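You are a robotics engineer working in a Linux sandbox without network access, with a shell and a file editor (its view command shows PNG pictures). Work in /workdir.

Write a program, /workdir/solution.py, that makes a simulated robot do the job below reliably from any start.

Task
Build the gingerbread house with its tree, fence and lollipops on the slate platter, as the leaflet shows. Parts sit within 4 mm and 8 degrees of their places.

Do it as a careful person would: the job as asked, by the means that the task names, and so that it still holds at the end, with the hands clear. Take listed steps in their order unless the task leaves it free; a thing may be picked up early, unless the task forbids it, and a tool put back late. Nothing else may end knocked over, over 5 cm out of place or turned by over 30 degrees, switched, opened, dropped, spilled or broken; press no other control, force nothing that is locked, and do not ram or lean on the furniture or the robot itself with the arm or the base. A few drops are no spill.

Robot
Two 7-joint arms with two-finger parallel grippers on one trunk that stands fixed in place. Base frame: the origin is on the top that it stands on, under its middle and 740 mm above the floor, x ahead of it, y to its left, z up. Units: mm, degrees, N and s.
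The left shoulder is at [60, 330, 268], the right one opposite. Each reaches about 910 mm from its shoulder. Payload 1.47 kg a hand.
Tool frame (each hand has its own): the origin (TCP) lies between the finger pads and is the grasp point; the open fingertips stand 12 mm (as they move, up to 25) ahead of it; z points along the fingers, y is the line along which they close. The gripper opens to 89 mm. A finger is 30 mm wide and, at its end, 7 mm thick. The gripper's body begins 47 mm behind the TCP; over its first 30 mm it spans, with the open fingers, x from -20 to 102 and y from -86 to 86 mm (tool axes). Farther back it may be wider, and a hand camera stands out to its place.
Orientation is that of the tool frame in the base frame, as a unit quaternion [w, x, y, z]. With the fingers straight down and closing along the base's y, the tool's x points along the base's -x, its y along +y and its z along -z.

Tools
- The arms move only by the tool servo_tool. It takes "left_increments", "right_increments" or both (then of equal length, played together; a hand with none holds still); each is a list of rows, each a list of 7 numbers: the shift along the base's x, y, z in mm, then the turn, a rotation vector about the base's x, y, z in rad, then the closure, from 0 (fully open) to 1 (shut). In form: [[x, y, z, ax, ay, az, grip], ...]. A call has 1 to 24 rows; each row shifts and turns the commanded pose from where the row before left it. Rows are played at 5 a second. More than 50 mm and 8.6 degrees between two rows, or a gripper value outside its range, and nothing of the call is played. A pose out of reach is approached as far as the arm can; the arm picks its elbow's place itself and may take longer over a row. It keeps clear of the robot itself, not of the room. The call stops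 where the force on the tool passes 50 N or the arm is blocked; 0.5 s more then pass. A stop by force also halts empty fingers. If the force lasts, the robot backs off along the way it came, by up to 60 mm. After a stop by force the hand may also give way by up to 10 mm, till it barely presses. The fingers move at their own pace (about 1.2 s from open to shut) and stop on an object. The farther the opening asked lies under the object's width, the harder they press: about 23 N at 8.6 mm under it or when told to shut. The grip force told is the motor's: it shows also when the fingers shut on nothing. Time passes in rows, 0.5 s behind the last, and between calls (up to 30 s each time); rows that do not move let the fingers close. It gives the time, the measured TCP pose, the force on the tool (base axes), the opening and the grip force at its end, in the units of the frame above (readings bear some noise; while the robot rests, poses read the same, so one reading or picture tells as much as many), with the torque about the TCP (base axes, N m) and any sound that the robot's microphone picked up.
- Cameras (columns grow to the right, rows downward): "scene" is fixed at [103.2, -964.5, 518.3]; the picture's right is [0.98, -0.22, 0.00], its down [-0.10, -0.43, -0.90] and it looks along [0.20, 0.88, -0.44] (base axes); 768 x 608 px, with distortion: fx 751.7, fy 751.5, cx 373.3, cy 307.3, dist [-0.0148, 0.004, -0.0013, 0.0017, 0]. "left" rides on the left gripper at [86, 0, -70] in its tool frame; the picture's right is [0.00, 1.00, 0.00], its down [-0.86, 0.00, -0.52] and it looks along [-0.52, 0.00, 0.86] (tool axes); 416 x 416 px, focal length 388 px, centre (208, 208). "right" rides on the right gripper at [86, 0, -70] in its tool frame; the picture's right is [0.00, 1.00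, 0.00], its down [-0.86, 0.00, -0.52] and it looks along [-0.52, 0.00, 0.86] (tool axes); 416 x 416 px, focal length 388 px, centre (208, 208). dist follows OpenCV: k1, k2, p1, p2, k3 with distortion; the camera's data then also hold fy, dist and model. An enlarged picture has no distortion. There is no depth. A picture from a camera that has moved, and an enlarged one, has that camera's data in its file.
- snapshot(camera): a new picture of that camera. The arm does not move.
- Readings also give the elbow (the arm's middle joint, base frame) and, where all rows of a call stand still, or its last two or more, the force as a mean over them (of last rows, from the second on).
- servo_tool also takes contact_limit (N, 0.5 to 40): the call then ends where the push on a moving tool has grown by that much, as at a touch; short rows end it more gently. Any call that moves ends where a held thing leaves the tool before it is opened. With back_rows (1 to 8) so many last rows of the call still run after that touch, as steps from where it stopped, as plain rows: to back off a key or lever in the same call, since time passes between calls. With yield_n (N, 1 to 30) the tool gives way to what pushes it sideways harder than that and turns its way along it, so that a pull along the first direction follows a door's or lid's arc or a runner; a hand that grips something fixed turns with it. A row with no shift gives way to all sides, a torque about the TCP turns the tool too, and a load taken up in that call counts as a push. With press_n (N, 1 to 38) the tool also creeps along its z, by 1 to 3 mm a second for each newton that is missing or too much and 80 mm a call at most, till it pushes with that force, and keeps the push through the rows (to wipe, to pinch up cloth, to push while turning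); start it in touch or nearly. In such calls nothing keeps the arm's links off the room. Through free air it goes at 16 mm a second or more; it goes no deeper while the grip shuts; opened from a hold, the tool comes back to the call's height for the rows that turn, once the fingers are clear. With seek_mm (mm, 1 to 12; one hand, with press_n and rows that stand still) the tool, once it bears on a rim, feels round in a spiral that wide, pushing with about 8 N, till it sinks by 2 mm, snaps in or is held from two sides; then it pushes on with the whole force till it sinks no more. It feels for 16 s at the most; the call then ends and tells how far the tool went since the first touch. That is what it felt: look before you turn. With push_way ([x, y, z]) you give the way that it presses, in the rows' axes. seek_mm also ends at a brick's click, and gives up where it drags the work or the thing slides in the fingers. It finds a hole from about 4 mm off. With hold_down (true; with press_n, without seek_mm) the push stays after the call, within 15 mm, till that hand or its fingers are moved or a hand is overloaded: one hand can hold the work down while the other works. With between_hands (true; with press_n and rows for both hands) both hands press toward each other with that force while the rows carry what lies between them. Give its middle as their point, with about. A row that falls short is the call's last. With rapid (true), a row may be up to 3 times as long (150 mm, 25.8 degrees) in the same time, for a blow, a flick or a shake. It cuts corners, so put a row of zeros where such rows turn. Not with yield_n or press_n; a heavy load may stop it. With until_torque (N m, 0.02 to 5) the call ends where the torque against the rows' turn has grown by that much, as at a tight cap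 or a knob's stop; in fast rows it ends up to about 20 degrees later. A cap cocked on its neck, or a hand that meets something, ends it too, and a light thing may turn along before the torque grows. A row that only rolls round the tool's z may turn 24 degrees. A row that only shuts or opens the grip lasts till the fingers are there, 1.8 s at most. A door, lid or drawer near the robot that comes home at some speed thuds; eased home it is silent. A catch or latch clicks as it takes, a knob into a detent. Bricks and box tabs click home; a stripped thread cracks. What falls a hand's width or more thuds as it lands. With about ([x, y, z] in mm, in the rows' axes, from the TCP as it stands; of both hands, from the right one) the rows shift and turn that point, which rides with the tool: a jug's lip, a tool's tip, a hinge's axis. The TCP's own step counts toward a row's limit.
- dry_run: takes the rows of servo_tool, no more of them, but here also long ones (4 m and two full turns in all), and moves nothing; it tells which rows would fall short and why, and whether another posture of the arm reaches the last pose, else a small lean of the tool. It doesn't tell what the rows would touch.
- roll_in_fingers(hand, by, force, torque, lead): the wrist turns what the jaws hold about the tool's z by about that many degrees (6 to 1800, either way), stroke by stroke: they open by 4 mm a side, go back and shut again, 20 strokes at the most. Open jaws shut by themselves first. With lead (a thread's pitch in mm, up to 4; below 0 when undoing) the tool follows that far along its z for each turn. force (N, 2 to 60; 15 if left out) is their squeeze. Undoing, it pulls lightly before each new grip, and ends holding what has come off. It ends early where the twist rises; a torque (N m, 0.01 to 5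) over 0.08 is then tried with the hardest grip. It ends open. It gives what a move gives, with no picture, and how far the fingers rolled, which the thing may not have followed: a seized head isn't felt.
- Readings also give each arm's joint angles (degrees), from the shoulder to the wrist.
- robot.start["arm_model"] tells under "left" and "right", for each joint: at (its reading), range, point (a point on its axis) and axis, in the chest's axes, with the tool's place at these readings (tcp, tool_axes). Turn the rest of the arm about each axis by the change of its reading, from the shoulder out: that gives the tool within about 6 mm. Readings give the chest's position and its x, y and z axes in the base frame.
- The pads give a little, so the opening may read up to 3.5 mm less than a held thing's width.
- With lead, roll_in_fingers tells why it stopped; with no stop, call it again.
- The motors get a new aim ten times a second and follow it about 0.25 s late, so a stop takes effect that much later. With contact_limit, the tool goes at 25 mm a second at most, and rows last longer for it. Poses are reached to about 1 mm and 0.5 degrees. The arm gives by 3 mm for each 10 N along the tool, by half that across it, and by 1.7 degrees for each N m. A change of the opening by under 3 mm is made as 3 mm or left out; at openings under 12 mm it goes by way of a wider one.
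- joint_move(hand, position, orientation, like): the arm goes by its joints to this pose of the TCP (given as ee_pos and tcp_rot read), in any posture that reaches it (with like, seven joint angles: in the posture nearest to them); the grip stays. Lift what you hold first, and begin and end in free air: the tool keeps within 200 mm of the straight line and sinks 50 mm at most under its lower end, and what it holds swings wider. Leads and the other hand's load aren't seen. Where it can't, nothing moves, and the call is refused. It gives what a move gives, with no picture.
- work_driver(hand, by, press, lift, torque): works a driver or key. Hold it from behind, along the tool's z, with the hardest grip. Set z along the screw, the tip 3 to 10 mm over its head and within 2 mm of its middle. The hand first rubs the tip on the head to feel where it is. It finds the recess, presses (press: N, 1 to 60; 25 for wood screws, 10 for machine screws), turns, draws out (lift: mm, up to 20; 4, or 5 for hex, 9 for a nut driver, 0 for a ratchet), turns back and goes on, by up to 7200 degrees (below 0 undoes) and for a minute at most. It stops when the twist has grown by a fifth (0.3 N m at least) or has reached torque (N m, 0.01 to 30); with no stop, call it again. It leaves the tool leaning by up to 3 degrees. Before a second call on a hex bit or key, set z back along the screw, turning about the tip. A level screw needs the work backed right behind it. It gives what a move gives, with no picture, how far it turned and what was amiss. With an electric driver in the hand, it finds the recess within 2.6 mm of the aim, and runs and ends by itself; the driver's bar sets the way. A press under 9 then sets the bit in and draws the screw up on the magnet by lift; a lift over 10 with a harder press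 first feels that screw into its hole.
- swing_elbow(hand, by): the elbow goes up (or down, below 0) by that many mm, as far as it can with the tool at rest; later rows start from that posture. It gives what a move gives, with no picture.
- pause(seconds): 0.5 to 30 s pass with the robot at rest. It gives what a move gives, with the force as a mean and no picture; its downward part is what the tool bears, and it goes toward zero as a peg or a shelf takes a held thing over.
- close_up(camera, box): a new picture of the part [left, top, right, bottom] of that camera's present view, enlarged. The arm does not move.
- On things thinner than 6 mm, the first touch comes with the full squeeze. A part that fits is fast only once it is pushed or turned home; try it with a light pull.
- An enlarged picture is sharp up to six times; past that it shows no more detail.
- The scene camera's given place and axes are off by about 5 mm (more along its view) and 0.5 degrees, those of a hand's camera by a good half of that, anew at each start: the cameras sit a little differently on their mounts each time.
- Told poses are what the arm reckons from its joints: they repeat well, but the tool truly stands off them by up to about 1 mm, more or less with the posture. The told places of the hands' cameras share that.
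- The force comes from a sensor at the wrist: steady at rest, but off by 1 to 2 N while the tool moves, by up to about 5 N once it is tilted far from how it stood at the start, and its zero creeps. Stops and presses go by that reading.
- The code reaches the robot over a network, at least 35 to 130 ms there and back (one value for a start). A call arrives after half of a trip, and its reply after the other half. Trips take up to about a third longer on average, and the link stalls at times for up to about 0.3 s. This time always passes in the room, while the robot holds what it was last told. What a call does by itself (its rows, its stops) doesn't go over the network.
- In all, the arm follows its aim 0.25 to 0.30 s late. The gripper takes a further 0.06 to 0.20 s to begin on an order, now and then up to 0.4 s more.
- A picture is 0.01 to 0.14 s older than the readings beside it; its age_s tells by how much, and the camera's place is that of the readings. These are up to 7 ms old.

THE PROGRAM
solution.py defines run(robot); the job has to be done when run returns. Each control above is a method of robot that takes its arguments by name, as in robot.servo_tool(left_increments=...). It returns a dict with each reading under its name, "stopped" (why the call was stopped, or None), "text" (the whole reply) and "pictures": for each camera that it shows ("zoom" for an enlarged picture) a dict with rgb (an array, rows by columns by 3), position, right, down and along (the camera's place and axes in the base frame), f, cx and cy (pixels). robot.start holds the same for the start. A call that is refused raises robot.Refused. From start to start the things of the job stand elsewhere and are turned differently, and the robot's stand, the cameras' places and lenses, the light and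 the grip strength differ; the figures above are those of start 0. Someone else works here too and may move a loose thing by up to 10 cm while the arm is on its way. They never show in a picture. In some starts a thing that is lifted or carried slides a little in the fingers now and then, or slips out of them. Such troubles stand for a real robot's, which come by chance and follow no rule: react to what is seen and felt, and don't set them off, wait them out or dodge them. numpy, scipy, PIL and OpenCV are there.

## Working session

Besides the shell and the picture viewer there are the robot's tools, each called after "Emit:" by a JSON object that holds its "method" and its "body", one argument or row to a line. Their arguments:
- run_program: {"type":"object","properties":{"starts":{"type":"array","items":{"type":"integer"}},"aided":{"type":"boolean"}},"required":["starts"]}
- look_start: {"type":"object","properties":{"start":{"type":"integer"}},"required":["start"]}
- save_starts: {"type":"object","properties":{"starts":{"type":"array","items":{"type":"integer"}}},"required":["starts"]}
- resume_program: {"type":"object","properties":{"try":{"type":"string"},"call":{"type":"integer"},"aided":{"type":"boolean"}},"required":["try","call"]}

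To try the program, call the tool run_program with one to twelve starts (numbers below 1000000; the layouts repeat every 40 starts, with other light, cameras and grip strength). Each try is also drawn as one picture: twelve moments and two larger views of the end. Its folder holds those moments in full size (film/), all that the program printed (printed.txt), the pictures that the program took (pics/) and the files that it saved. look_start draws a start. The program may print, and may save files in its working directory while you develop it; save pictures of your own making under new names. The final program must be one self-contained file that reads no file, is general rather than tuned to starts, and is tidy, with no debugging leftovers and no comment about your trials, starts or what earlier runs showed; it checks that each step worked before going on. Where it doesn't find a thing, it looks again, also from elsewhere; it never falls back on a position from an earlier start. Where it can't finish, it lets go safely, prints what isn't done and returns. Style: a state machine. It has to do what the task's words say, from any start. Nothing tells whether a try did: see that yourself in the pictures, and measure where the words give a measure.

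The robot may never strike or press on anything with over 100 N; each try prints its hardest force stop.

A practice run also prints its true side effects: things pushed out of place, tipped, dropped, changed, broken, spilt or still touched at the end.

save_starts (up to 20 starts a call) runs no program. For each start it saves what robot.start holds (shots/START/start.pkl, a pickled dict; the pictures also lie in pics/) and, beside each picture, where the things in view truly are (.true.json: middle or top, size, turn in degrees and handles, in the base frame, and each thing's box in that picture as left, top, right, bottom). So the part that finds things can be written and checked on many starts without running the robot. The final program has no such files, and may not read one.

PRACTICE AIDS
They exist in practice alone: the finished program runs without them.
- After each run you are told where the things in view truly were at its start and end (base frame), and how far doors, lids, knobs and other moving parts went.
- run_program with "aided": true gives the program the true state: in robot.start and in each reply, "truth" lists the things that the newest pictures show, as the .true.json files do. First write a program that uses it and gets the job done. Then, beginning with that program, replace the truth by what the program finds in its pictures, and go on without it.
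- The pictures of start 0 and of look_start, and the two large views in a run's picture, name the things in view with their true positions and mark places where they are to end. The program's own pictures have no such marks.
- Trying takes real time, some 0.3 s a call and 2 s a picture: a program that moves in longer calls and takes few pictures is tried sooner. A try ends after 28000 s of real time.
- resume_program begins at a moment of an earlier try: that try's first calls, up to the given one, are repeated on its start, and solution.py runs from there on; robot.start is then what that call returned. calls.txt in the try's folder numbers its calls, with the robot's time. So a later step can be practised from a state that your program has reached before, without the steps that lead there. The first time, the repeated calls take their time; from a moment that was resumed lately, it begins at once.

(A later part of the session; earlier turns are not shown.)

```bash
cd /workdir && cat dev/src/09_plan.py
```

```text
# ----------------------------------------------------------------------------- grasps

APPROACH = 70.0
STANDOFF = 15.0


class Grasp:
    """A pose of the shut tool in a part's frame, and the part's width between the fingers."""

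    def __init__(self, tool, width, cost=0.0, clearance=12.0):
        self.tool, self.width, self.cost = tool, width, cost
        self.opening = min(width + clearance, FULL_OPENING)


def pinch(tips, width):
    """The tool pose whose fingertips' middle has the given pose."""
    return tips @ shift(z=-tip_reach(width))


def grasps(thing):
    """The usual ways to take a part so that it can be put in its place."""
    if thing.kind == "roof":
        return [Grasp(pinch(turn(Y, a) @ shift(y=4.5 + abs(lean) / 3.9) @ turn(X, 90) @ turn(Y, lean), 16), 16,
                      0.1 * (a % 90 > 0) + abs(lean) / 8, 16)
                for a in range(0, 360, 30) for lean in (0, -12, 12, -22, 22)]
    if thing.kind == "candy stick":
        return [Grasp(pinch(turn(Y, 90) @ shift(z=3.0 - abs(lean) / 8) @ turn(Y, lean) @ turn(X, roll) @ flip, 12), 12,
                      abs(lean) / 12 + abs(roll) / 8)
                for lean in (0, -20, 20) for roll in (0, -10, 10) for flip in FLIPS]
    if thing.kind == "lollipop":
        found = []
        sides = likenesses(thing.kind)[::3] if thing.pose[2, 2] > 0.5 else [np.eye(4)]
        for side, lean, flip in itertools.product(sides, (0, 22, 30, 38, 46), FLIPS):
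            tips = side @ turn(Y, 100 + lean) @ shift(lean / 4.6, 0, 6.0 - lean / 30)
            found.append(Grasp(pinch(tips @ flip, 19), 2 * BALL_RADIUS, (lean / 46) ** 2, 15))
        return found
    return face_grasps(thing, [0], [0], (22, 17, 14))


def face_grasps(thing, leans=range(-45, 46, 15), offsets=range(-42, 43, 14), depths=(22, 16)):
    """Grasps by a biscuit's faces, from above it or leaning in its plane, beside its middle by the offsets."""
    body, found = thing.model.filling("biscuit", 1500), []
    area = np.prod((thing.model.high - thing.model.low)[::2]) / len(body)
    for lean, offset, depth in itertools.product(leans, offsets, depths):
        way = shift(z=thing.model.high[2] / 2) @ turn(Y, 180 + lean) @ shift(offset)
        across, _, along = apply(inverse(way), body).T
        along = along[np.abs(across) < 15]
        if len(along) and (along < along.min() + depth).sum() * area > 140:
            cost = (22 - depth) / 12 + abs(lean) / 30 + abs(offset) / 25
            found += [Grasp(pinch(way @ shift(z=along.min() + depth) @ flip, 6), 6, cost) for flip in FLIPS]
    return found


def edge_grasps(thing):
    """Grasps by opposite edges of a biscuit, from the face that is up."""
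    corners = np.insert(thing.model.solids[0].outline, 1, 0, axis=1)
    rim = np.vstack([[a, *along_line(a, b, 1.0)] for a, b in zip(corners, np.roll(corners, -1, axis=0))])
    middle, found = thing.model.filling("biscuit", 500).mean(0) * Z, []
    for angle, offset in itertools.product(range(0, 360, 18), range(-60, 61, 6)):
        way = shift(*middle) @ turn(Y, angle) @ turn(X, np.copysign(90, thing.pose[2, 1])) @ shift(offset)
        across, along, _ = apply(inverse(way), rim).T
        between, beside = np.abs(across) < 14.5, np.abs(across) < 17.5
        if between.sum() < 20:
            continue
        low, high = along[between].min(), along[between].max()
        touches = [across[between & (np.abs(along - end) < 0.4)] for end in (low, high)]
        first, last = max(map(min, touches)), min(map(max, touches))
        steepness = max(low - along[beside].min(), along[beside].max() - high)
        if 20 < high - low < 78 and last - first > -3 and steepness < 1.4:
            lever = max(first + offset, -last - offset, 0)
            for depth in (6.0, 2.2, 1.0):
                tips = way @ shift(0, (low + high) / 2, depth)
                cost = lever / 15 + ramp(last - first, 12, 0) + ramp(depth, 3, 1)
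                found.append(Grasp(pinch(tips, high - low), high - low, cost, 10))
    return found


def loose_grasps(thing):
    """The ways to take a part that is only to be handed over or laid down elsewhere."""
    found = []
    if "biscuit" in thing.model.edges:
        return edge_grasps(thing) + face_grasps(thing, range(0, 360, 30), depths=[16])
    if thing.kind == "lollipop":
        leans = [(0, 0), (0, 9), (15, 3.3), (15, 9), (30, 6.5), (30, 9.5), (42, 9.5), (55, 9.5)]
        for azimuth, (lean, offset), side, roll in itertools.product(range(0, 360, 15), leans, (-1, 1), (0, -12, 12)):
            tips = shift(*thing.pose[:3, 3]) @ turn(Z, azimuth) @ turn(Y, 180 + side * lean) @ turn(X, roll) \
                @ shift(side * offset, 0, 6.0 - lean / 30 - abs(roll) / 7)
            cost = abs(dot(tips[:3, 1], thing.pose[:3, 2])) + offset / 10 + abs(roll) / 8
            found.append(Grasp(inverse(thing.pose) @ pinch(tips, 19), 2 * BALL_RADIUS, cost, 10))
        return found
    if thing.kind == "candy stick":
        for end, lean, roll, flip in itertools.product((-56, 56), (0, -25, 25), (0, -22, 22, -34, 34), FLIPS):
            tips = turn(Y, 90) @ shift(x=end * 47 / 56) @ turn(X, roll) @ turn(Y, lean) @ shift(end * 9 / 56, 0, 3.0) @ flip
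            found.append(Grasp(pinch(tips, 12), 12, 2 + abs(lean) / 20 + abs(roll) / 20, 8))
    return grasps(thing) + found


def likenesses(kind):
    """The turns that leave a part as it is."""
    if kind == "roof":
        return [np.eye(4), turn(Y, 180)]
    if kind == "candy stick":
        return [turn(Z, roll) @ turn(X, flip) for roll in (0, -25, 25) for flip in (0, 180)]
    return [turn(Z, a) for a in range(0, 360, 20 if kind == "lollipop" else 180)]


def misfit(thing, goal):
    """By how many mm and degrees a part is off a goal."""
    if thing.kind == "lollipop":
        return gap(thing.pose, goal)[0], angle_between(thing.pose[:3, 2], goal[:3, 2])
    distance = np.linalg.norm(thing.middle - Thing(thing.kind, goal).middle)
    if thing.kind == "candy stick":
        return distance, min(angle_between(thing.pose[:3, 2], s * goal[:3, 2]) for s in (-1, 1))
    return distance, min(gap(thing.pose, goal @ likeness)[1] for likeness in likenesses(thing.kind))


def in_place(part, goal):
    """A lollipop's ball tells its lean better than the thin stem does."""
    distance, angle = misfit(part, goal)
    return distance < 3.3 and angle < (12 if part.kind == "lollipop" else 7)


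# ----------------------------------------------------------------------------- plans

MEETING_SPOTS = list(itertools.product((250, 330, 410), (-240, -120, 0, 120), (140, 190)))


class Landing:
    """A pose on a base (or on the table) to which a part is let down from a height."""

    def __init__(self, kind, pose, height, base=None, cost=0.0):
        self.ghost, self.height, self.cost = Thing(kind, pose, base), height, cost

    @property
    def way(self):
        return -self.ghost.pose[:3, 1] if self.ghost.kind == "roof" and self.ghost.base else -Z

    def above(self, height):
        return moved(self.ghost.pose, -height * self.way)


class Transfer:
    """One arm's plan to take a part and let it down at a landing, or to hold it up for the next Transfer."""

    def __init__(self, cost, arm, part, grasp, landing, pick_posture, place_posture, then=None):
        self.cost, self.arm, self.part, self.grasp, self.landing = cost, arm, part, grasp, landing
        self.pick_posture, self.place_posture, self.then = pick_posture, place_posture, then


def lean_cost(tool):
    lean = angle_between(tool[:3, 2], -Z)
    return (lean / 50) ** 2 if lean < 70 else np.inf


def plan_pick(rig, arm, part, grasp, things):
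    """The cost of taking a part and the posture to begin at, or None."""
    if rig.holder and rig.holder.held is part:
        return (0.0, None) if arm.held is part else None
    tool = part.pose @ grasp.tool
    return plan_reach(arm, [tool @ shift(z=-APPROACH), tool], grasp.opening, things, rig.other_volume(arm, True))


def plan_place(rig, arm, grasp, landing, things):
    """The cost of letting a part down and the posture to begin at, or None."""
    tools = [landing.above(height) @ grasp.tool for height in (landing.height + STANDOFF, 0)]
    return plan_reach(arm, tools, grasp.width + 8, things, rig.other_volume(arm, True))


def plan_transfer(rig, part, options, landings, things):
    """The cheapest Transfer of a part, with one of the grasps, to one of the landings; or None."""
    rest = [t for t in things if t is not part]
    best, limit = None, np.inf
    for grasp, arm in itertools.product(sorted(options, key=lambda g: g.cost), rig.arms.values()):
        costs = [grasp.cost + landing.cost + lean_cost(landing.ghost.pose @ grasp.tool) for landing in landings]
        pick = min(costs, default=np.inf) < limit and plan_pick(rig, arm, part, grasp, things)
        for landing, cost in zip(landings, costs):
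            place = pick and cost + pick[0] < limit and plan_place(rig, arm, grasp, landing, rest)
            if place and cost + pick[0] + place[0] < limit:
                best = Transfer(cost + pick[0] + place[0], arm, part, grasp, landing, pick[1], place[1])
                limit = best.cost - 0.05
    return best


def plan_relay(rig, part, options, spots, landings, things):
    """The cheapest Transfer of a part to a spot on the table from which it can go to a landing; or None."""
    rest, stops = [t for t in things if t is not part], []
    for spot, degrees in itertools.product(spots, range(0, 360, 60)):
        pose = shift(*spot) @ turn(Z, degrees) @ lying(part.kind)
        ghost = Thing(part.kind, pose)
        onward = plan_transfer(rig, ghost, grasps(ghost), landings, rest + [ghost])
        if onward:
            stops.append((onward.cost, pose))
    rolls = likenesses(part.kind) if part.kind == "candy stick" else [np.eye(4)]
    stops = [Landing(part.kind, pose @ roll, 12, cost=cost)
             for cost, pose in sorted(stops, key=lambda stop: stop[0])[:12] for roll in rolls]
    return plan_transfer(rig, part, options, stops, things)


def plan_rest(rig, arm, spots, things):
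    """The cheapest Transfer that puts what a hand holds on the table, just as it hangs; or None."""
    hanging = POINTING_DOWN @ arm.grip
    part, hand = place_spheres(hanging, arm.held.model.spheres()), place_spheres(POINTING_DOWN, hand_spheres(arm.opening))
    low = min(lowest(part), lowest(hand) - 1)
    stops = [Landing(arm.held.kind, shift(*spot, -low) @ turn(Z, degrees) @ hanging, 12)
             for spot, degrees in itertools.product(spots, range(0, 360, 60))]
    return plan_transfer(rig, arm.held, [present_grasp(arm)], stops, things)


def present_grasp(arm):
    return Grasp(inverse(arm.grip), arm.opening + 0.4)


def hands_gap(given, taken):
    """The least gap between two hands at a part while one comes and the other goes, and while either is away."""
    giver, taker = (np.array([place_spheres(grasp.tool @ shift(z=-back), hand_spheres(grasp.opening))
                              for back in (0, 15, 35, APPROACH)]) for grasp in (given, taken))
    gaps = np.array([sphere_gap(taker, giver[0]), sphere_gap(giver, taker[0])])
    return gaps.min(), gaps[:, -1].min()


def plan_meeting(rig, giver, part, given, taken, things):
    """The cheapest (cost, part's pose, giver's posture, taker's posture) for a hand-over in the air, or None."""
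    taker, best = rig.other(giver), (np.inf,)
    upright = inverse(z_along(-given.tool[:3, 2] - taken.tool[:3, 2], (given.tool + taken.tool)[:3, 3] / 2))
    outward = bearing(giver.shoulder - taker.shoulder) - bearing(-(upright @ given.tool)[:3, 2])
    for spot, degrees in itertools.product(MEETING_SPOTS, (0, -35, 35)):
        pose = shift(*spot) @ turn(Z, outward + degrees) @ upright
        below = np.insert(apply(pose, part.model.spheres()[::4, :3])[:, :2], 2, 20, axis=1)
        cost = spot[2] / 100 + 2 * ramp(min(thing.distance(below).min() for thing in things), 60, 0)
        if cost > best[0] or room_gap(place_spheres(pose, part.model.spheres()), things).min() < 30:
            continue
        give, take = ([pose @ grasp.tool @ shift(z=-APPROACH), pose @ grasp.tool] for grasp in (given, taken))
        offer = plan_reach(giver, give[::-1], given.opening, things, rig.other_volume(giver, True))
        fetch = offer and cost + offer[0] < best[0] \
            and plan_reach(taker, take, taken.opening, things, giver.volume(posture=offer[1]))
        if fetch and cost + offer[0] + fetch[0] < best[0]:
            best = cost + offer[0] + fetch[0], pose, offer[1], fetch[1]
    return best if len(best) > 1 else None


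def plan_handover(rig, part, options, landings, things):
    """The cheapest Transfer of a biscuit, with one of the grasps, to the other hand and so to a landing; or None."""
    rest, pairs = [t for t in things if t is not part], []
    for giver in rig.arms.values():
        taker = rig.other(giver)
        picks = [(grasp, plan_pick(rig, giver, part, grasp, things)) for grasp in options]
        picks = sorted([(grasp.cost + pick[0], grasp, pick[1]) for grasp, pick in picks if pick], key=lambda p: p[0])
        for taken in (grasps(part) if part.kind == "roof" else face_grasps(part, depths=[20])) if picks else []:
            fitting = []
            for cost, given, posture in picks[:40]:
                near, apart = hands_gap(given, taken)
                if near > 8 and apart > 46:
                    fitting.append((cost + 2 * ramp(near, 25, 8), given, posture))
            places = [(plan_place(rig, taker, taken, landing, rest), landing) for landing in landings if fitting]
            for (place, landing), (cost, given, posture) in itertools.product(places, fitting):
                if place:
                    onward = Transfer(taken.cost + place[0], taker, part, taken, landing, None, place[1])
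                    pairs.append(Transfer(cost + onward.cost, giver, part, given, None, posture, None, onward))
    for plan in sorted(pairs, key=lambda pair: pair.cost)[:25]:
        meeting = plan_meeting(rig, plan.arm, part, plan.grasp, plan.then.grasp, rest)
        if meeting:
            _, pose, plan.place_posture, plan.then.pick_posture = meeting
            plan.landing = Landing(part.kind, pose, 0)
            return plan
    return None
```

```bash
cd /workdir && cat dev/src/05_rig.py dev/src/04_scene.py
```

```text
# ----------------------------------------------------------------------------- motion


class Trouble(Exception):
    """A step did not work."""


class NoWay(Trouble):
    """An arm can't get where it is to go."""


PARKED = {"left": shift(360, 380, 400) @ turn(Z, 170) @ POINTING_DOWN,
          "right": shift(300, -520, 400) @ turn(Z, 170) @ POINTING_DOWN}
SLACK_GRIP = 1.0    # a lesser squeeze means that the fingers are empty
MAX_ROWS = 24


class Rig:
    """The robot's controls, with the state of both arms kept up to date."""

    def __init__(self, robot):
        self.robot = robot
        self.arms = {side: Arm(robot.start, side) for side in ("left", "right")}
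        self.parking, self.parked_volume = {}, {}
        for side, arm in self.arms.items():
            options = arm.postures(PARKED[side])
            self.parking[side] = options[np.argmin(arm.awkwardness(options))]
            self.parked_volume[side] = arm.volume(hand_spheres(FULL_OPENING), self.parking[side])

    @property
    def holder(self):
        """The arm that holds a part, or None."""
        return next((arm for arm in self.arms.values() if arm.held is not None), None)

    def other(self, arm):
        return self.arms["left" if arm.side == "right" else "right"]

    def other_volume(self, arm, parked=False):
        other = self.other(arm)
        return self.parked_volume[other.side] if parked else other.volume(other.load())

    def call(self, control, **arguments):
        try:
            reply = getattr(self.robot, control)(**arguments)
        except self.robot.Refused as refusal:
            raise NoWay(f"{control} was refused: {refusal}")
        for arm in self.arms.values():
            arm.read(reply)
        if self.holder and self.holder.squeeze < SLACK_GRIP:
            raise Trouble("the part has left the fingers")
        return reply["stopped"]

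    def rest(self, seconds=0.8):
        self.call("pause", seconds=seconds)

    def jaws(self, arm, opening):
        arm.closure = float(np.clip(1 - opening / FULL_OPENING, 0, 1))
        self.call("servo_tool", **{arm.side + "_increments": [[0, 0, 0, 0, 0, 0, arm.closure]]})

    def glide(self, arm, tools, pace=25.0, **options):
        """Straight moves through tool poses, at most pace mm a row. Tells why it stopped, or None."""
        rows = []
        for a, b in zip([arm.tool, *tools], tools):
            distance, angle = gap(a, b)
            count = int(np.ceil(max(distance / pace, angle / 7.5, 1)))
            step = np.concatenate([b[:3, 3] - a[:3, 3], rotation_vector(a, b)]) / count
            rows += [step.tolist() + [arm.closure]] * count
        for first in range(0, len(rows), MAX_ROWS):
            stopped = self.call("servo_tool", **{arm.side + "_increments": rows[first:first + MAX_ROWS]}, **options)
            if stopped:
                return stopped
        return None

    def move(self, arm, tools, pace=25.0):
        """Like glide, through free air."""
        stopped = self.glide(arm, tools, pace)
        if stopped or gap(arm.tool, tools[-1])[0] > 6:
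            raise Trouble(f"the {arm.side} arm fell short: {stopped}")

    def swing(self, arm, posture):
        """A move by the joints, in halves where the tool would stray far from a straight line."""
        tips = np.array([arm.tool_at(q)[:3, 3] for q in np.linspace(arm.joints, posture, 9)])
        astray = np.linalg.norm(tips - np.linspace(tips[0], tips[-1], 9), axis=1).max()
        if astray > 120 or tips[:, 2].min() < min(tips[0, 2], tips[-1, 2]) - 25:
            self.swing(arm, (arm.joints + posture) / 2)
        tool = arm.tool_at(posture)
        x, y, z, w = Rotation.from_matrix(tool[:3, :3]).as_quat().tolist()
        stopped = self.call("joint_move", hand=arm.side, position=tool[:3, 3].tolist(),
                            orientation=[w, x, y, z], like=posture.tolist())
        if stopped:
            raise Trouble(f"the {arm.side} arm was stopped: {stopped}")

    def travel(self, arm, posture, things):
        """Brings an arm to a posture, clear of everything."""
        for detour in range(4):
            route = plan_route(arm, posture, things, self.other_volume(arm), detour)
            if route is None:
                break
            try:
                for stop in route:
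                    if arm.astray(stop) > 4:
                        self.swing(arm, stop)
                    if arm.astray(stop) > 45:
                        raise NoWay("the arm chose another posture")
                return
            except NoWay:
                continue
        arm.shunned.append(posture)
        raise NoWay(f"no free way for the {arm.side} arm")

    def park(self, arm, things):
        """Takes an arm out of the way; the other one goes first where it bars the way."""
        other = self.other(arm)
        if arm.astray(self.parking[arm.side]) > 45:
            try:
                self.travel(arm, self.parking[arm.side], things)
            except NoWay:
                self.travel(other, self.parking[other.side], things)
                self.travel(arm, self.parking[arm.side], things)


# ----------------------------------------------------------------------------- the room


class Thing:
    """Something on the table, with the pose it was last seen at. It moves with its base, if it has one."""

    def __init__(self, kind, pose, base=None):
        self.kind, self.model, self.base = kind, MODELS[kind], base
        self.pose = pose
        self.step = None    # the step that it serves, once it is in its place

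    @property
    def pose(self):
        return self.offset if self.base is None else self.base.pose @ self.offset

    @pose.setter
    def pose(self, pose):
        self.offset = pose if self.base is None else inverse(self.base.pose) @ pose

    def ride(self, base):
        pose, self.base = self.pose, base
        self.pose = pose

    @property
    def middle(self):
        return apply(self.pose, (self.model.low + self.model.high) / 2)

    def distance(self, points):
        """Signed distance of points from the thing; from far away, that from its bounds."""
        p = apply(inverse(self.pose), points)
        d = np.linalg.norm(np.maximum(np.maximum(self.model.low - p, p - self.model.high), 0), axis=-1)
        near = d < 90
        if near.any():
            d[near] = self.model.distance(p[near])
        return d


def covered(part, things):
    """Whether a part that is in its place rests on this one."""
    points = apply(part.pose, np.vstack(list(part.model.edges.values()))[:, :3])
    path = np.vstack([points + height * Z for height in (4, 7, 12)])
    return any(thing.distance(path).min() < -1.5 for thing in things if thing.step and thing is not part)


def fingers(tool, opening):
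    return [Thing("finger", tool @ turn(Z, a) @ shift(0, opening / 2, tip_reach(opening))) for a in (0, 180)]


ROOM = {"x": (-150, 700), "y": (-800, 510), "z": (0, 900)}
TRAVEL_MARGIN = 20.0


def room_gap(spheres, things):
    """For each sphere, the gap to the table, the room's bounds and the things."""
    low, high = np.array(list(ROOM.values()), float).T
    centres = spheres[..., :3]
    d = np.minimum(centres - low, high - centres).min(-1)
    for thing in things:
        d = np.minimum(d, thing.distance(centres))
    return d - spheres[..., 3]


def hand_slack(tool, opening, things):
    """How much room the hand has beyond what it needs: little at the fingers, more behind."""
    d = room_gap(place_spheres(tool, hand_spheres(opening)), things)
    return d[:FINGER_SPHERES].min() - 0.3, d[FINGER_SPHERES:].min() - 4


def arm_gap(arm, postures, load, things, others):
    """At each posture, how much room the links have, and the arm beyond what the robot keeps from itself."""
    body, hand = arm.spheres(postures, load)
    links = room_gap(body[:, 2:], things).min(1) - 10
    root = np.concatenate([np.tile(arm.column, (len(postures), 1, 1)), body[:, :4]], axis=1)
    own = np.minimum(sphere_gap(hand, root) - 26, sphere_gap(body[:, 10:], root) - 31)
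    other = np.minimum(sphere_gap(hand, others) - 45, sphere_gap(body, others) - 45)
    return np.min([links, own, other], axis=0)


def plan_reach(arm, tools, opening, things, others):
    """The cost and first posture of a straight run through tool poses, or None."""
    stops = [tools[0]]
    for a, b in zip(tools, tools[1:]):
        count = int(np.ceil(max(gap(a, b)[0] / 25, gap(a, b)[1] / 10, 1)))
        stops += [blend(a, b, (i + 1) / count) for i in range(count)]
    fingers = body = 20.0
    for tool in stops[::-1]:
        slack = hand_slack(tool, opening, things)
        fingers, body = min(fingers, slack[0]), min(body, slack[1])
        if min(fingers, body) < 0:
            return None
    load = hand_spheres(opening)
    options = arm.postures(tools[-1])
    options = options[np.argsort(arm.awkwardness(options))]
    options = options[arm.awkwardness(options) < 9][::4][:40]
    if not len(options):
        return None
    room = arm_gap(arm, options, load, things, others)
    costs = np.where(room < 0, np.inf, arm.reluctance(options) + 2 * np.maximum(1 - room / 20, 0))
    if not np.isfinite(costs.min()):
        return None
    chain = [options[np.argmin(costs)]]
    for tool in stops[-2::-1]:
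        chain.append(arm.follow(chain[-1], tool))
        if chain[-1] is None:
            return None
    chain = np.array(chain)
    if arm_gap(arm, chain, load, things, others).min() < 0:
        return None
    return max(costs.min(), arm.reluctance(chain).max()) + 1.5 * (1 - body / 20), chain[-1]


def plan_route(arm, goal, things, others, detour=0):
    """Postures that lead clear of everything from where the arm is to the goal, or None.

    Each detour above 1 gives another, roundabout route.
    """
    start, load = arm.joints, arm.load()

    def gaps(postures):
        """The room from the things, from the robot itself and from the floor that the hand is to stay over."""
        hand = arm.spheres(postures, load)[1]
        rooms = [room_gap(hand, things).min(1), arm_gap(arm, postures, load, things, others) + 15,
                 TRAVEL_MARGIN + 0.3 * (lowest(hand) - arm.floor)]
        return np.column_stack(rooms), hand[:, 0, :3]

    end_gaps, ends = gaps(np.array([start, goal]))

    def clear(a, b):
        """The margins may shrink toward the route's ends, to what there is."""
        least, tips = gaps(np.linspace(a, b, int(np.abs(b - a).max() / 2.5) + 2))
        allowed = end_gaps - 2 + 0.12 * np.linalg.norm(tips[:, None] - ends, axis=-1)[..., None]
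        return (least >= np.minimum(allowed.min(1), TRAVEL_MARGIN)).all()

    def shortened(route):
        if detour > 1:
            return route[1:]
        kept, i = [], 0
        while i < len(route) - 1:
            i = next(j for j in range(len(route) - 1, i, -1) if j == i + 1 or clear(route[i], route[j]))
            kept.append(route[i])
        return kept

    if end_gaps[1, :2].min() < 0:
        return None
    if detour < 2 and clear(start, goal):
        return [goal]
    tools = [arm.tool_at(q) for q in (start, goal)]
    for height in min(tool[2, 3] for tool in tools) + np.array([25, 50, 75, 100, 135, 180, 240] * (detour < 2)):
        vias = [arm.follow(q, moved(tool, max(height - tool[2, 3], 0) * Z)) for q, tool in zip((start, goal), tools)]
        if all(q is not None for q in vias) and clear(*vias) and clear(start, vias[0]) and clear(vias[1], goal):
            return shortened([start, *vias, goal])
    random = np.random.default_rng(detour)
    trees = [[[start]], [[goal]]]
    for _ in range(150):
        aim = start + (goal - start) * random.uniform() + random.normal(size=7) * (30, 20, 10, 25, 20, 25, 25)
        aim = np.clip(aim - (0, 12, 0, 0, 0, -10, 0), arm.limits[:, 0] + 10, arm.limits[:, 1] - 10)
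        aim[3] = max(aim[3], 45)
        grown = []
        for tree in trees:
            branch = min(tree, key=lambda b: np.linalg.norm((b[-1] - aim)[:6]))
            for share in (1.0, 0.4):
                step = branch[-1] + share * (aim - branch[-1])
                if clear(branch[-1], step):
                    tree.append(branch + [step])
                    grown += [tree[-1]] * (share == 1.0)
                    break
        if len(grown) == 2:
            return shortened(grown[0] + grown[1][-2::-1])
    return None
```

```bash
cd /workdir && grep -l "left the" runs/*/notes.txt runs/*/printed.txt 2>/dev/null | xargs grep -H "left the" | cut -c1-170 | head -30; ls runs | wc -l; grep -H "== " runs/0{08,19,25,32,34,36}_*/notes.txt | wc -l; cat dev/src/02_parts.py | sed -n 95,248p
```

```text
runs/019_start3/notes.txt: 422  720 STOPPED servo_tool stopped in row 2 (left hand): the held thing left the tool; the commanded pose is now the measured one
runs/019_start3/notes.txt: 422  720 PRINT left lollipop: the part has left the fingers
runs/019_start3/notes.txt: 450  777 STOPPED servo_tool stopped in row 3 (left hand): the held thing left the tool; the commanded pose is now the measured one
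runs/019_start3/notes.txt: 450  777 PRINT left lollipop: the part has left the fingers
runs/025_start10/notes.txt: 238  415 STOPPED joint_move stopped (right hand): the held thing left the tool; the commanded pose is now the measured one
runs/025_start10/notes.txt: 238  415 PRINT right roof: the part has left the fingers
runs/032_start2/notes.txt: 346  593 STOPPED joint_move stopped (right hand): the held thing left the tool; the commanded pose is now the measured one
runs/032_start2/notes.txt: 346  593 PRINT pointed tree: the part has left the fingers
runs/032_start2/notes.txt: 376  667 STOPPED servo_tool stopped in row 3 (left hand): the held thing left the tool; the commanded pose is now the measured one
runs/032_start2/notes.txt: 376  667 PRINT pointed tree: the part has left the fingers
runs/036_start2/notes.txt: 242  442 STOPPED joint_move stopped (right hand): the held thing left the tool; the commanded pose is now the measured one
runs/036_start2/notes.txt: 242  442 PRINT right roof: the part has left the fingers
runs/007_start0/printed.txt:move left [473. 104. 211.] -> [473.1 104.  183.8] ang err 0.00 stopped in row 5 (left hand): the held thing left the tool; the commanded pose 
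runs/009_start0/printed.txt:left wall l w5.4 DROP in carry the part has left the fingers tool from home [-102.  -31.  161.] -> ([229.0, 102.0, 3.0], [100.0, 6.0, 56.0], 1
runs/019_start3/printed.txt:left lollipop: the part has left the fingers
runs/019_start3/printed.txt:left lollipop: the part has left the fingers
runs/025_start10/printed.txt:right roof: the part has left the fingers
runs/032_start2/printed.txt:pointed tree: the part has left the fingers
runs/032_start2/printed.txt:pointed tree: the part has left the fingers
runs/036_start2/printed.txt:right roof: the part has left the fingers
67
216
    def distance(self, points):
        flat = self.flat_distance(points[..., ::2])
        off = np.abs(points[..., 1]) - self.HALF_THICKNESS
        inside = np.minimum(np.maximum(flat, off), 0)
        return np.hypot(np.maximum(flat, 0), np.maximum(off, 0)) + inside

    def edges(self):
        corners = np.insert(self.outline, 1, 0, axis=1)
        ways = unit(np.roll(corners, -1, axis=0) - corners)
        outs = np.cross(Y, ways)
        depth = self.HALF_THICKNESS - self.BEVEL
        rows = []
        for i, (a, t, out) in enumerate(zip(corners, ways, outs)):
            for c in along_line(a, corners[(i + 1) % len(corners)], 2.5):
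                for side in (-Y, Y):
                    rows.append(edge(c - self.BEVEL * out + depth * side, t, out + side, 45, self.BEVEL))
            if dot(ways[i - 1], out) > 0.1:
                middle, spread = unit(out + outs[i - 1]), angle_between(out, outs[i - 1]) / 2
                c = a - middle * self.BEVEL / np.cos(np.radians(min(spread, 60)))
                rows += [edge(c + y * Y, Y, middle, spread, self.BEVEL) for y in (-1.5, 0, 1.5)]
        return rows


class Model:
    """The solids of one thing in its own frame."""

    def __init__(self, *solids):
        self.solids = solids
        bounds = np.vstack([solid.bounds for solid in solids])
        self.low, self.high = bounds.min(0), bounds.max(0)
        self.edges = {}
        for solid in solids:
            if solid.colour:
                self.edges[solid.colour] = np.array([*self.edges.get(solid.colour, []), *solid.edges()])

    def distance(self, points):
        return np.min([solid.distance(points) for solid in self.solids], axis=0)

    def filling(self, colour, count):
        """Points spread through the solids of one colour."""
        points = np.random.default_rng(0).uniform(self.low, self.high, (12 * count, 3))
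        inside = np.min([solid.distance(points) for solid in self.solids if solid.colour == colour], axis=0) < 0
        return points[inside][:count]

    def spheres(self):
        """Spheres (x, y, z, radius) that trace the thing while it is carried."""
        rows = np.vstack(list(self.edges.values()))
        rows = rows[::max(1, len(rows) // 60)]
        return np.column_stack([rows[:, :3], rows[:, 10]])


# ----------------------------------------------------------------------------- the things

SLATE_TOP = 12.0
RACK_FLOOR = 8.0
RACK_PITCH = 38.0
ROOF_PITCH = 35.0
BALL_RADIUS = 9.5
STEM_LENGTH = 42.5
HOUSE = np.array([18.0, 45.0, SLATE_TOP])
TREE = np.array([35.0, -78.4, SLATE_TOP])
FENCE = np.array([-52.1, -75.2, SLATE_TOP])
MOUNDS = [np.array([-64.0, y, SLATE_TOP]) for y in (85.0, 5.0)]
MOUND_HEIGHT = 12.0


def icing():
    """The piped beads: a channel and two end stops for each biscuit that stands on the slate."""
    def bead(at, dx, dy, size_x, size_y):
        return Block(at + (dx, dy, 3.2), (size_x, size_y, 6.9), 3.0, "icing")

    beads = []
    for s in (-1, 1):
        for wall in (HOUSE + 36 * Y, HOUSE - 36 * Y):
            beads += [bead(wall, 0, 6.7 * s, 54.5, 6.9), bead(wall, 54.0 * s, 0, 6.9, 14.3)]
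        beads += [bead(FENCE, 6.7 * s, 0, 6.9, 60.4), bead(FENCE, 0, 39.0 * s, 14.3, 6.9)]
        beads += [bead(TREE, 6.7 * s, y, 6.9, 16.1) for y in (-16, 16)]
        beads.append(bead(TREE, 0, 32.0 * s, 14.3, 6.9))
    return beads


def rack(channels, *others):
    rails = [Block((RACK_PITCH * (1.5 - i) + 7 * s, 0, 12.5), (6, 114, 9)) for i in range(channels) for s in (-1, 1)]
    return Model(Block((0, 0, RACK_FLOOR / 2), (145, 124, RACK_FLOOR), 0.5, "wood"), *rails, *others)


GABLE = [(30.6, 0), (32.4, 4), (32.4, 29), (39.6, 29), (39.6, 4), (41.4, 0), (50, 0), (50, 37),
         (51.3, 42), (59.2, 53.3), (54.2, 56.9), (49.9, 52.3), (0, 87)]
BRANCHES = [(28, 0), (28, 8), (18, 24), (22.5, 24), (13, 43), (16.7, 43)]
STRIPES = [-50, *np.linspace(-44.55, 44.55, 12), 50]
GUMDROP = Turned([(3, 8), (13, 7.8), (18, 4.5)], "gumdrop", turn(X, -90))

MODELS = {
    "platter": Model(Block((0, 0, SLATE_TOP / 2), (170.6, 250.6, SLATE_TOP), 1.5, "slate"), *icing(),
                     *[Turned([(0, 11.2), (7, 10.5), (MOUND_HEIGHT, 7.5)], "icing", shift(*m)) for m in MOUNDS]),
    "wall rack": rack(4),
    "garden rack": rack(3, Block((-57, 0, 15.5), (20, 72, 15))),
    "stick rest": Model(Block((0, 0, 3), (80, 26, 6)), *[Block((x, 0, 6), (10, 26, 12)) for x in (-30, 30)]),
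    "wall": Model(Biscuit([(50, 0), (50, 56), (41.4, 56), (39.6, 52), (39.6, 27), (32.4, 27), (32.4, 52),
                           (30.6, 56)])),
    "door gable": Model(Biscuit([(6, 36.5), (11, 28.4), (11, 0)] + GABLE)),
    "back gable": Model(Biscuit(GABLE)),
    "forked tree": Model(Biscuit(BRANCHES + [(9.4, 58), (5.5, 58), (3.7, 54), (3.7, 29)])),
    "pointed tree": Model(Biscuit([(3.7, 31), (3.7, 4), (5.5, 0)] + BRANCHES + [(1.6, 74)])),
    "fence": Model(Biscuit([(35, 0), (35, 28), (28, 35), (21, 28), (14, 35), (7, 28), (0, 35)])),
    "roof": Model(Biscuit([(54, -29.5), (54, 29.5)]), GUMDROP),
    "candy stick": Model(*[Turned([(a, 6), (b, 6)], colour)
                           for a, b, colour in zip(STRIPES, STRIPES[1:], itertools.cycle(("white", "candy")))]),
    "lollipop": Model(Block((0, 0, 0), [2 * BALL_RADIUS] * 3, BALL_RADIUS, "candy"),
                      Turned([(-STEM_LENGTH, 1.0), (2 - STEM_LENGTH, 2.25), (-BALL_RADIUS, 2.25)], "white")),
    "leaflet": Model(Block((0, 0, 163), (2, 420, 326), 0.0, "paper")),
    "trunk": Model(Turned([(0, 57), (85, 57)]), Block((-28, 0, 97), (196, 52, 28)),
                   Turned([(0, 20), (900, 20)], None, shift(-10, 0, 105) @ turn(Y, -17))),
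    "arm foot": Model(Turned([(0, 64), (12, 64)])),
    "finger": Model(Block((0, 3.6, -23), (31, 8, 47)), Block((0, 9, -36), (20, 10, 48))),
}


def roof_place(side):
    """The roof panel on the left (1) or right (-1) slope, its eave near the gables' hooks."""
    return shift(*(HOUSE + 87 * Z)) @ turn(X, -side * ROOF_PITCH) @ shift(0, side * 31.0, 3) @ turn(X, 90)


ACROSS = turn(Z, 90)
FLIPS = [np.eye(4), turn(Z, 180)]

# How the kit is packed: the biscuits of each rack, channel by channel.
PACKING = {"wall rack": ["back gable", "door gable", "wall", "wall"],
           "garden rack": ["pointed tree", "forked tree", "fence"]}
CHANNELS = [shift(RACK_PITCH * (1.5 - i), 0, RACK_FLOOR) @ ACROSS for i in range(4)]


class Step:
    """A step of the leaflet: a kind of part, its pose on the platter and the height it is let down from."""

    def __init__(self, name, kind, pose, height):
        self.name, self.kind, self.pose, self.height = name, kind, pose, height


STEPS = [
    Step("right wall", "wall", shift(*(HOUSE - 36 * Y)), 13),
    Step("left wall", "wall", shift(*(HOUSE + 36 * Y)), 13),
    Step("back gable", "back gable", shift(*(HOUSE + 36 * X)) @ ACROSS, 63),
    Step("door gable", "door gable", shift(*(HOUSE - 36 * X)) @ ACROSS, 63),
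    Step("left roof", "roof", roof_place(1), 14),
    Step("right roof", "roof", roof_place(-1), 14),
    Step("candy stick", "candy stick", shift(*(HOUSE + 94.5 * Z)) @ turn(Y, 90), 14),
    Step("forked tree", "forked tree", shift(*TREE) @ ACROSS, 13),
    Step("pointed tree", "pointed tree", shift(*TREE), 65),
    Step("fence", "fence", shift(*FENCE) @ ACROSS, 13),
    Step("left lollipop", "lollipop", shift(*(MOUNDS[0] + STEM_LENGTH * Z)), 19),
    Step("right lollipop", "lollipop", shift(*(MOUNDS[1] + STEM_LENGTH * Z)), 19),
]
KIT = collections.Counter(step.kind for step in STEPS)grep: runs/008_*/notes.txt: No such file or directory
```

```bash
cd /workdir && cat dev/src/03_arm.py; cat dev/feas4.py | head -40
```

```text
# ----------------------------------------------------------------------------- the arms

FULL_OPENING = 89.0
TALLEST_THING, TALLEST_CLUTTER = 110.0, 46.0
POINTING_DOWN = turn(Y, 180)
CAMERA_MOUNT = shift(86, 0, -70) @ turn(Y, -31.2) @ turn(Z, 90)


def tip_reach(opening):
    """How far the fingertips stand ahead of the TCP."""
    return np.sqrt(55.0 ** 2 - (opening / 2 - 8.5) ** 2) - 30.05


def hand_spheres(opening):
    """Spheres (x, y, z, radius) in the tool frame that fill the hand; the fingers come first."""
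    half, tip = opening / 2, tip_reach(opening)
    rows = []
    for s in (-1, 1):
        rows += [(x, s * (half + 3.5), tip - z, 3.5) for x in (-11.5, -4, 4, 11.5) for z in (3.5, 10.5)]
        rows += [(x, s * (half + 6.5), tip - z, 6.5) for x in (-8.5, 0, 8.5) for z in (18, 28, 38)]
    for s in (-1, 1):
        rows += [(x, s * (half + y), tip - z, 8) for x in (-7, 7) for y, z in ((10, 45), (24, 60))]
        rows += [(0, s * (0.8 * half + 43), -45 - 0.4 * half, 12)]
        rows += [(0, s * 27, -67, 26), (0, s * 22, -100, 31), (0, s * 12, -132, 38)]
    rows += [(0, 0, -67, 26), (0, 0, -170, 43), (0, 0, -210, 43), (0, 0, -250, 45)]
    rows += [(-46, 0, -103, 25), (62, 0, -107, 10), (93, 0, -82, 23)]
    return np.array(rows, float)


FINGER_SPHERES = 34


def place_spheres(pose, spheres):
    return np.column_stack([apply(pose, spheres[:, :3]), spheres[:, 3]])


def lowest(spheres):
    return (spheres[..., 2] - spheres[..., 3]).min(-1)


def sphere_gap(a, b):
    """The least gap between two sets of spheres, for each leading index of a."""
    d = np.linalg.norm(a[..., :, None, :3] - b[..., None, :, :3], axis=-1)
    return (d - a[..., :, None, 3] - b[..., None, :, 3]).min((-1, -2))


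class Arm:
    """Kinematics and state of one arm."""

    def __init__(self, start, side):
        model = start["arm_model"][side]
        chest = frame(np.array(start["chest axes"]).T, start["chest position"])
        self.side = side
        self.zero = np.array(model["at"], float)
        self.limits = np.array(model["range"], float)
        self.limits[1, 0] = -75            # the upper arm is not to lean far back
        self.limits[5, 0] = 8              # nor the wrist to straighten and flip over
        self.points = apply(chest, model["point"])
        self.axes = unit(np.array(model["axis"]) @ chest[:3, :3].T)
        self.rest = chest @ frame(Rotation.from_matrix(np.array(model["tool_axes"]).T).as_matrix(), model["tcp"])
        self.shoulder = self.points[0]
        shoulder, _, top, elbow, wrist = self.points[:5]
        back = self.axes[4] * np.sign(dot(self.axes[4], elbow - wrist))
        self.body = [(1, shoulder + s * 40 * self.axes[1], 54) for s in (-1, 1)]
        self.body += [(2, shoulder + (top - shoulder) * k, 56) for k in (0.25, 0.5, 0.75)]
        self.body += [(2, elbow + s * 35 * self.axes[3], 54) for s in (-1, 1)]
        self.body += [(3, wrist + back * d, r) for d, r in ((310, 52), (240, 50), (170, 46), (100, 46))]
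        self.body += [(4, wrist + s * 25 * self.axes[5], 46) for s in (-1, 1)]
        self.column = np.array([(*shoulder[:2], z, 54) for z in range(0, 270, 30)], float)
        self.correction = np.eye(4)        # the true camera in the frame of the told one
        self.calibrated = False
        self.cast = np.zeros(3)            # what the camera and the light add to all shades
        self.closure = 0.0
        self.floor = TALLEST_THING + 20    # the hand travels over this height, where it can
        self.shunned = []                  # postures that led to trouble
        self.held = None                   # the thing in the fingers
        self.grip = None                   # and its pose in the tool frame
        self.read(start)

    def read(self, reply):
        w, x, y, z = reply[self.side + "_tcp_rot"]
        self.tool = frame(Rotation.from_quat([x, y, z, w]).as_matrix(), reply[self.side + "_ee_pos"])
        self.joints = np.array(reply[self.side + "_joint angles"], float)
        self.opening = float(np.clip(reply[self.side + "_width"], 0, FULL_OPENING))
        self.squeeze = reply[self.side + "_finger_force"]
        if self.held is not None:
            self.held.pose = self.tool @ self.grip

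    def hold(self, thing):
        """Notes that a thing is in the fingers, at its present pose."""
        thing.ride(None)
        self.held, self.grip = thing, inverse(self.tool) @ thing.pose

    def pads(self):
        """The tool's axes between the ends of the finger pads."""
        return self.tool @ shift(z=tip_reach(self.opening) - 8)

    def links(self, postures):
        """How each of the seven links is displaced from the model's posture."""
        pose, out = np.tile(np.eye(4), (len(postures), 1, 1)), []
        for i in range(7):
            step = np.tile(np.eye(4), (len(postures), 1, 1))
            step[:, :3, :3] = spin(self.axes[i], np.radians(postures[:, i] - self.zero[i]))
            step[:, :3, 3] = self.points[i] - step[:, :3, :3] @ self.points[i]
            pose = pose @ step
            out.append(pose)
        return out

    def tool_at(self, posture):
        return self.links(posture[None])[6][0] @ self.rest

    def spheres(self, postures, hand):
        """The links' spheres and the given spheres of the tool frame, at each posture."""
        links = self.links(postures)
        body = np.stack([links[i] @ np.append(p, 1) for i, p, _ in self.body], axis=1)
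        body[..., 3] = [r for _, _, r in self.body]
        tools = links[6] @ self.rest
        centres = hand[:, :3] @ tools[:, :3, :3].transpose(0, 2, 1) + tools[:, None, :3, 3]
        radii = np.broadcast_to(hand[:, 3:], (len(postures), len(hand), 1))
        return body, np.concatenate([centres, radii], axis=-1)

    def load(self):
        """The spheres of the hand and of what it holds, in the tool frame."""
        spheres = hand_spheres(self.opening)
        if self.held is None:
            return spheres
        return np.vstack([spheres, place_spheres(self.grip, self.held.model.spheres())])

    def volume(self, load=np.zeros((0, 4)), posture=None):
        """The spheres of the whole arm, with the given ones of the tool frame."""
        body, hand = self.spheres((self.joints if posture is None else posture)[None], load)
        return np.vstack([self.column, body[0], hand[0]])

    def astray(self, posture):
        """How far any part of the arm is from where it would be in a posture."""
        now, then = (self.volume(hand_spheres(FULL_OPENING), q) for q in (self.joints, posture))
        return np.linalg.norm(now - then, axis=1).max()

    def postures(self, tool):
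        """All postures that reach a tool pose, for last-joint angles a degree apart."""
        a, s, w0, e0 = self.axes, self.shoulder, self.points[4], self.points[3]
        last = np.arange(self.limits[6, 0] + 5, self.limits[6, 1] - 4)
        whole = tool @ inverse(self.rest)
        wrist_turn = whole[:3, :3] @ spin(a[6], -np.radians(last - self.zero[6]))
        reach = wrist_turn @ (w0 - self.points[6]) + apply(whole, self.points[6]) - s
        upper, fore = s - e0, w0 - e0
        cosine = (dot(upper, upper) + dot(fore, fore) - dot(reach, reach)) \
            / (2 * np.linalg.norm(upper) * np.linalg.norm(fore))
        inner = angle_about(a[3], upper, fore)
        bend = np.sign(inner) * np.arccos(np.clip(cosine, -1, 1)) - inner
        elbow_turn = spin(a[3], bend)
        u0, f0 = unit(elbow_turn @ fore - upper), elbow_turn @ a[4]
        u, sixth = unit(reach), wrist_turn @ a[5]
        cone = dot(u0, f0)[:, None]
        across = sixth - dot(sixth, u)[:, None] * u
        share = -cone * dot(sixth, u)[:, None] / np.maximum(np.linalg.norm(across, axis=1, keepdims=True), 1e-9)
        remainder = 1 - cone ** 2 - share ** 2
        possible = (np.abs(cosine) < 0.96) & (remainder[:, 0] > 0)

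        def basis(first, second):
            third = unit(np.cross(first, second))
            return np.stack([first, np.cross(third, first), third], axis=-1)

        found = []
        for side, flip in itertools.product((-1, 1), repeat=2):
            f = cone * u + share * unit(across) + side * np.sqrt(np.abs(remainder)) * np.cross(u, unit(across))
            arm_turn = basis(u, f) @ basis(u0, f0).transpose(0, 2, 1)
            third = arm_turn @ a[2]
            second = flip * unit(np.cross(a[0], third))
            first = angle_about(a[0], a[1], second)
            change = [first, angle_about(second, spin(a[0], first) @ a[2], third),
                      angle_about(third, second, arm_turn @ a[1]), bend,
                      angle_about(f, arm_turn @ elbow_turn @ a[5], sixth),
                      angle_about(sixth, f, wrist_turn @ a[6]) - angle_about(a[5], a[4], a[6])]
            q = np.column_stack([np.degrees(change).T + self.zero[:6], last])
            middle = self.limits.mean(1)
            found.append(((q - middle + 180) % 360 - 180 + middle)[possible])
        q = np.vstack(found)
        return q[((q > self.limits[:, 0] + 3) & (q < self.limits[:, 1] - 3)).all(1)]

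    def follow(self, posture, tool):
        """The posture that the arm comes to from this one at a nearby tool pose, or None."""
        for _ in range(12):
            links = np.array(self.links(posture[None]))[:, 0]
            now = links[6] @ self.rest
            error = np.concatenate([(tool - now)[:3, 3] / 300, rotation_vector(now, tool)])
            if np.abs(error).max() < 1e-3:
                return posture if (np.abs(posture - self.limits.mean(1)) < np.ptp(self.limits, axis=1) / 2 - 2).all() else None
            axes = dot(links[:, :3, :3], self.axes[:, None])
            points = dot(links[:, :3, :3], self.points[:, None]) + links[:, :3, 3]
            effect = np.hstack([np.cross(axes, now[:3, 3] - points) / 300, axes])
            step = effect @ np.linalg.solve(effect.T @ effect + 2e-3 * np.eye(6), error)
            posture = posture + np.degrees(step) * min(1, 0.3 / np.abs(step).max())
        return None

    def awkwardness(self, q):
        """Small for an arm with its elbow up and its joints well within their ranges."""
        spare = np.minimum(q - self.limits[:, 0], self.limits[:, 1] - q)
        spare[:, 3] = np.minimum(2 * spare[:, 3], q[:, 3] - 35)
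        return ((np.maximum(25 - spare, 0) / 15) ** 2).sum(1) + (q[:, 2] / 70) ** 2 + (q[:, 4] / 110) ** 2 \
            + (q[:, 1] * np.sin(np.radians(q[:, 2])) / 35) ** 2

    def reluctance(self, q):
        """The cost of postures: their awkwardness, and more near those that led to trouble."""
        return self.awkwardness(q) + sum(4.0 * (np.abs(q - posture).max(1) < 12) for posture in self.shunned)


from feas import *
for n,pos in eval(sys.argv[1]):
  B=builder(n); st=upto(B,'right lollipop'); th=[t for t in B.table.of('lollipop') if not t.step][0]; out=[];t0=time.time()
  for a in (0,60,120,180,240,300):
    th.pose=shift(*pos)@turn(Z,a)@lying('lollipop')
    if min(t.distance(apply(th.pose,th.model.spheres()[:,:3])).min() for t in B.table.things if t is not th)<1: out.append('x'); continue
    p=B.plan_step(); out.append('NONE' if p is None else '%s%s%.1f'%('' if p.landing.ghost.base else 'R',p.arm.side[0],p.cost))
  print(n,pos,*out,'%.0fs'%(time.time()-t0),flush=True)
```

```bash
cd /workdir/dev && cat feas.py | head -50; cat src/08_find.py | sed -n 130,250p
```

```text
from lib import *
import json
def builder(n):
    class R: start=pickle.load(open(f'../shots/{n}/start.pkl','rb'))
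    tr=[json.load(open(f)) for f in glob.glob(f'../shots/{n}/**/*.true.json',recursive=True)]
    tr=[t['things'] if isinstance(t,dict) else t for t in tr]
    for f in glob.glob(f'../runs/008_start{n}/log.pkl'): tr+=[l['truth'] for l in pickle.load(open(f,'rb'))['log']]
    B=Builder(R); T=B.table; T.unseen=[]; T.things+=true_things(tr)
    for t in T.of('candy stick'): T.things.append(Thing("stick rest", shift(*t.pose[:2, 3]) @ turn(Z, bearing(t.pose[:3, 2]))))
    T.clutter=np.array([(x,T.platter.middle[1]+340,0) for x in range(200,500,20)])
    for a in B.rig.arms.values(): a.floor=66
    return B
def upto(B,name):
    for st in STEPS:
        if st.name==name: B.step=st; return st
        c=[t for t in B.table.of(st.kind) if t.step is None]
        if c: c[0].pose=B.goal(st); c[0].step=st
if __name__=='__main__':
 for n in map(int,sys.argv[1:]):
  B=builder(n); things=B.table.things; out=[];t0=time.time()
  for st in STEPS:
    c=[t for t in things if t.kind==st.kind and t.step is None]; G=B.goal(st); B.step=st
    if not c: out.append('-'); things.append(Thing(st.kind,G)); things[-1].step=st; continue
    p=B.plan_step(); th=p.part if p else c[0]
    out.append('NONE%s'%th.pose[:2,3].round() if p is None else '%s%s%.1f'%('H' if p.then else '' if p.landing.ghost.base else 'R',p.arm.side[0],p.cost))
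    th.pose=G; th.step=st
  print('%-3d'%n,*out,'%.0fs'%(time.time()-t0),flush=True)
    """A part as it lies on a level support of this height."""
    members = [(kind, shift(z=support) @ lying(kind))]
    if kind == "roof":
        return Pattern(members, "gumdrop", (0, 0, support + 14), circle=180)
    if kind == "candy stick":
        return Pattern(members, "candy", (8, 0, support + 10), 2.5)
    if kind == "lollipop":
        return Pattern(members, "candy", (0, 0, support + BALL_RADIUS), 2.5, doubt=Doubt((8, 8, 0.5), (4, 4, 10)))
    return Pattern(members, "biscuit", (15, -12, support + 6))



# ----------------------------------------------------------------------------- finding fallen parts


class Stains:
    """Where the views show a part's colour that no known thing accounts for."""

    CELL = 4

    def __init__(self, views, kind, known):
        self.views, self.maps = views, []
        self.colour = "biscuit" if "biscuit" in MODELS[kind].edges else "candy"
        alike = [thing for thing in known if thing.kind in KIT or thing.kind == "leaflet"]
        cells = PICTURE_SIZE // self.CELL
        pixels = (np.mgrid[:cells, :cells].T.reshape(-1, 2) + 0.5) * self.CELL - 0.5
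        for view in views:
            rays = apply(view.pose, 800 * np.insert((pixels - view.centre) / view.f, 2, 1, axis=1))
            taken = hidden(view.pose[:3, 3], rays, alike + view.fingers, view.robot).reshape(cells, cells)
            taken = cv2.dilate(taken.astype(np.uint8), np.ones((3, 3)))
            taken = cv2.resize(taken, (PICTURE_SIZE, PICTURE_SIZE), interpolation=cv2.INTER_NEAREST)
            stained = boundary(self.colour, view.shades, view.table)
            stained = cv2.morphologyEx(stained.astype(np.float32), cv2.MORPH_CLOSE, np.ones((3, 3)))
            self.maps.append(cv2.GaussianBlur(np.where(taken, 0.3 * stained - 0.3, 2 * stained - 1), (0, 0), 1.0))

    def votes(self, points):
        """For each point, the mean over the views that frame it: from 1, stained, to -1, surely not."""
        total, count = np.zeros((2, *points.shape[:-1]), np.float32)
        for view, stains in zip(self.views, self.maps):
            pixels = view.project(points)
            column, row = np.moveaxis(np.clip(pixels + 0.5, 0, PICTURE_SIZE - 1).astype(int), -1, 0)
            framed = view.frames(pixels)
            total += framed * stains[row, column]
            count += framed
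        return total / (count + 0.3)

    def seeds(self, region, height):
        """The points of a region, up to a height, where the part may be."""
        grid = np.mgrid[(*(slice(low, high, 5.0) for low, high in zip(*region)), slice(4, height, 5.0))]
        points = grid.reshape(3, -1).T
        return points[self.votes(points) > 0.3]


def breed_poses(stains, model, seeds, count):
    """Distinct poses, evolved from random ones at the seeds, in which a model best fills the stains."""
    random = np.random.default_rng(0)
    body = model.filling(stains.colour, 48)
    middle = body.mean(0)

    def merit(turns, centres):
        points = (body - middle) @ turns.transpose(0, 2, 1) + centres[:, None]
        return stains.votes(points).mean(1) + 0.1 * np.minimum(points[..., 2].min(1), 0)

    size = 16000
    tilts = Rotation.from_rotvec(random.normal(size=(size, 3)) * random.choice([0.1, 0.4, 1.5], (size, 1)))
    turns = spin(Z, random.uniform(0, 2 * np.pi, size)) @ tilts.as_matrix() @ spin(X, random.choice([-1, 1], size) * np.pi / 2)
    centres = random.choice(seeds, size) - dot(turns, random.choice(body - middle, size)[:, None]) / 2
    merits = merit(turns, centres)
    for scale, kept in zip(np.geomspace(1, 0.12, 18), np.geomspace(400, 60, 18).astype(int)):
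        best = np.argsort(-merits)[:kept]
        steps = scale * random.normal(size=(2, 10, kept, 3)) * np.minimum(np.arange(10), 1)[:, None, None]
        turns = Rotation.from_rotvec(0.2 * steps[0].reshape(-1, 3)).as_matrix() @ np.tile(turns[best], (10, 1, 1))
        centres = (centres[best] + 5 * steps[1]).reshape(-1, 3)
        merits = merit(turns, centres)
        winners = merits.reshape(10, kept).argmax(0) * kept + np.arange(kept)
        turns, centres, merits = turns[winners], centres[winners], merits[winners]
    poses = []
    for i in np.argsort(-merits):
        pose = frame(turns[i], centres[i] - turns[i] @ middle)
        cloud = apply(pose, body)
        if len(poses) < count and all(model.distance(apply(inverse(other), cloud)).max() > 4 for other in poses):
            poses.append(pose)
    return poses


def lay_flat(views, part, known):
    """Where a part seems to lie on the bare table, fits it as lying exactly so."""
    if "biscuit" not in part.model.edges:
        part.pose = z_along(part.pose[:3, 2], part.pose[:3, 3])
    elif part.pose[2, 1] < 0 and part.kind != "roof":
        part.pose = part.pose @ turn(Z, 180)
    flat = lying(part.kind)
    flat = shift(*part.pose[:2, 3]) @ turn(Z, bearing(part.pose[:3, 2]) - bearing(flat[:3, 2])) @ flat
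    distance, angle = gap(flat, part.pose)
    if distance < 3.5 and angle < 4.5:
        part.pose = flat
        Fit(views, {part: RESTING}, known, 3.0)


def find_fallen(views, kind, known, region):
    """A part in whatever pose it came to rest in within a region, or None."""
    stains = Stains(views, kind, known)
    seeds = stains.seeds(region, 130)
    if not len(seeds):
        return None
    best, most = None, GOOD_MATCH
    poses = breed_poses(stains, MODELS[kind], seeds, 8)
    if kind == "roof":
        poses = [pose @ flip for pose in poses[:5] for flip in FLIPS]
    for pose in poses:
        part = Thing(kind, pose)
        if kind == "lollipop":
            ways = unit(np.random.default_rng(0).normal(size=(3000, 3)))
            aim_stem(views, part, ways[pose[2, 3] + STEM_LENGTH * ways[:, 2] > -4], known)
        for reach in (6.0, 3.0):
            fit = Fit(views, {part: Doubt(4, 6, centre=part.middle)}, known, reach)
        if fit.match[part] > most and fit.seen[part] > 60 and lowest(place_spheres(part.pose, part.model.spheres())) > -3:
            best, most = part, fit.match[part]
    if best is not None:
        lay_flat(views, best, known)
    return best
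```

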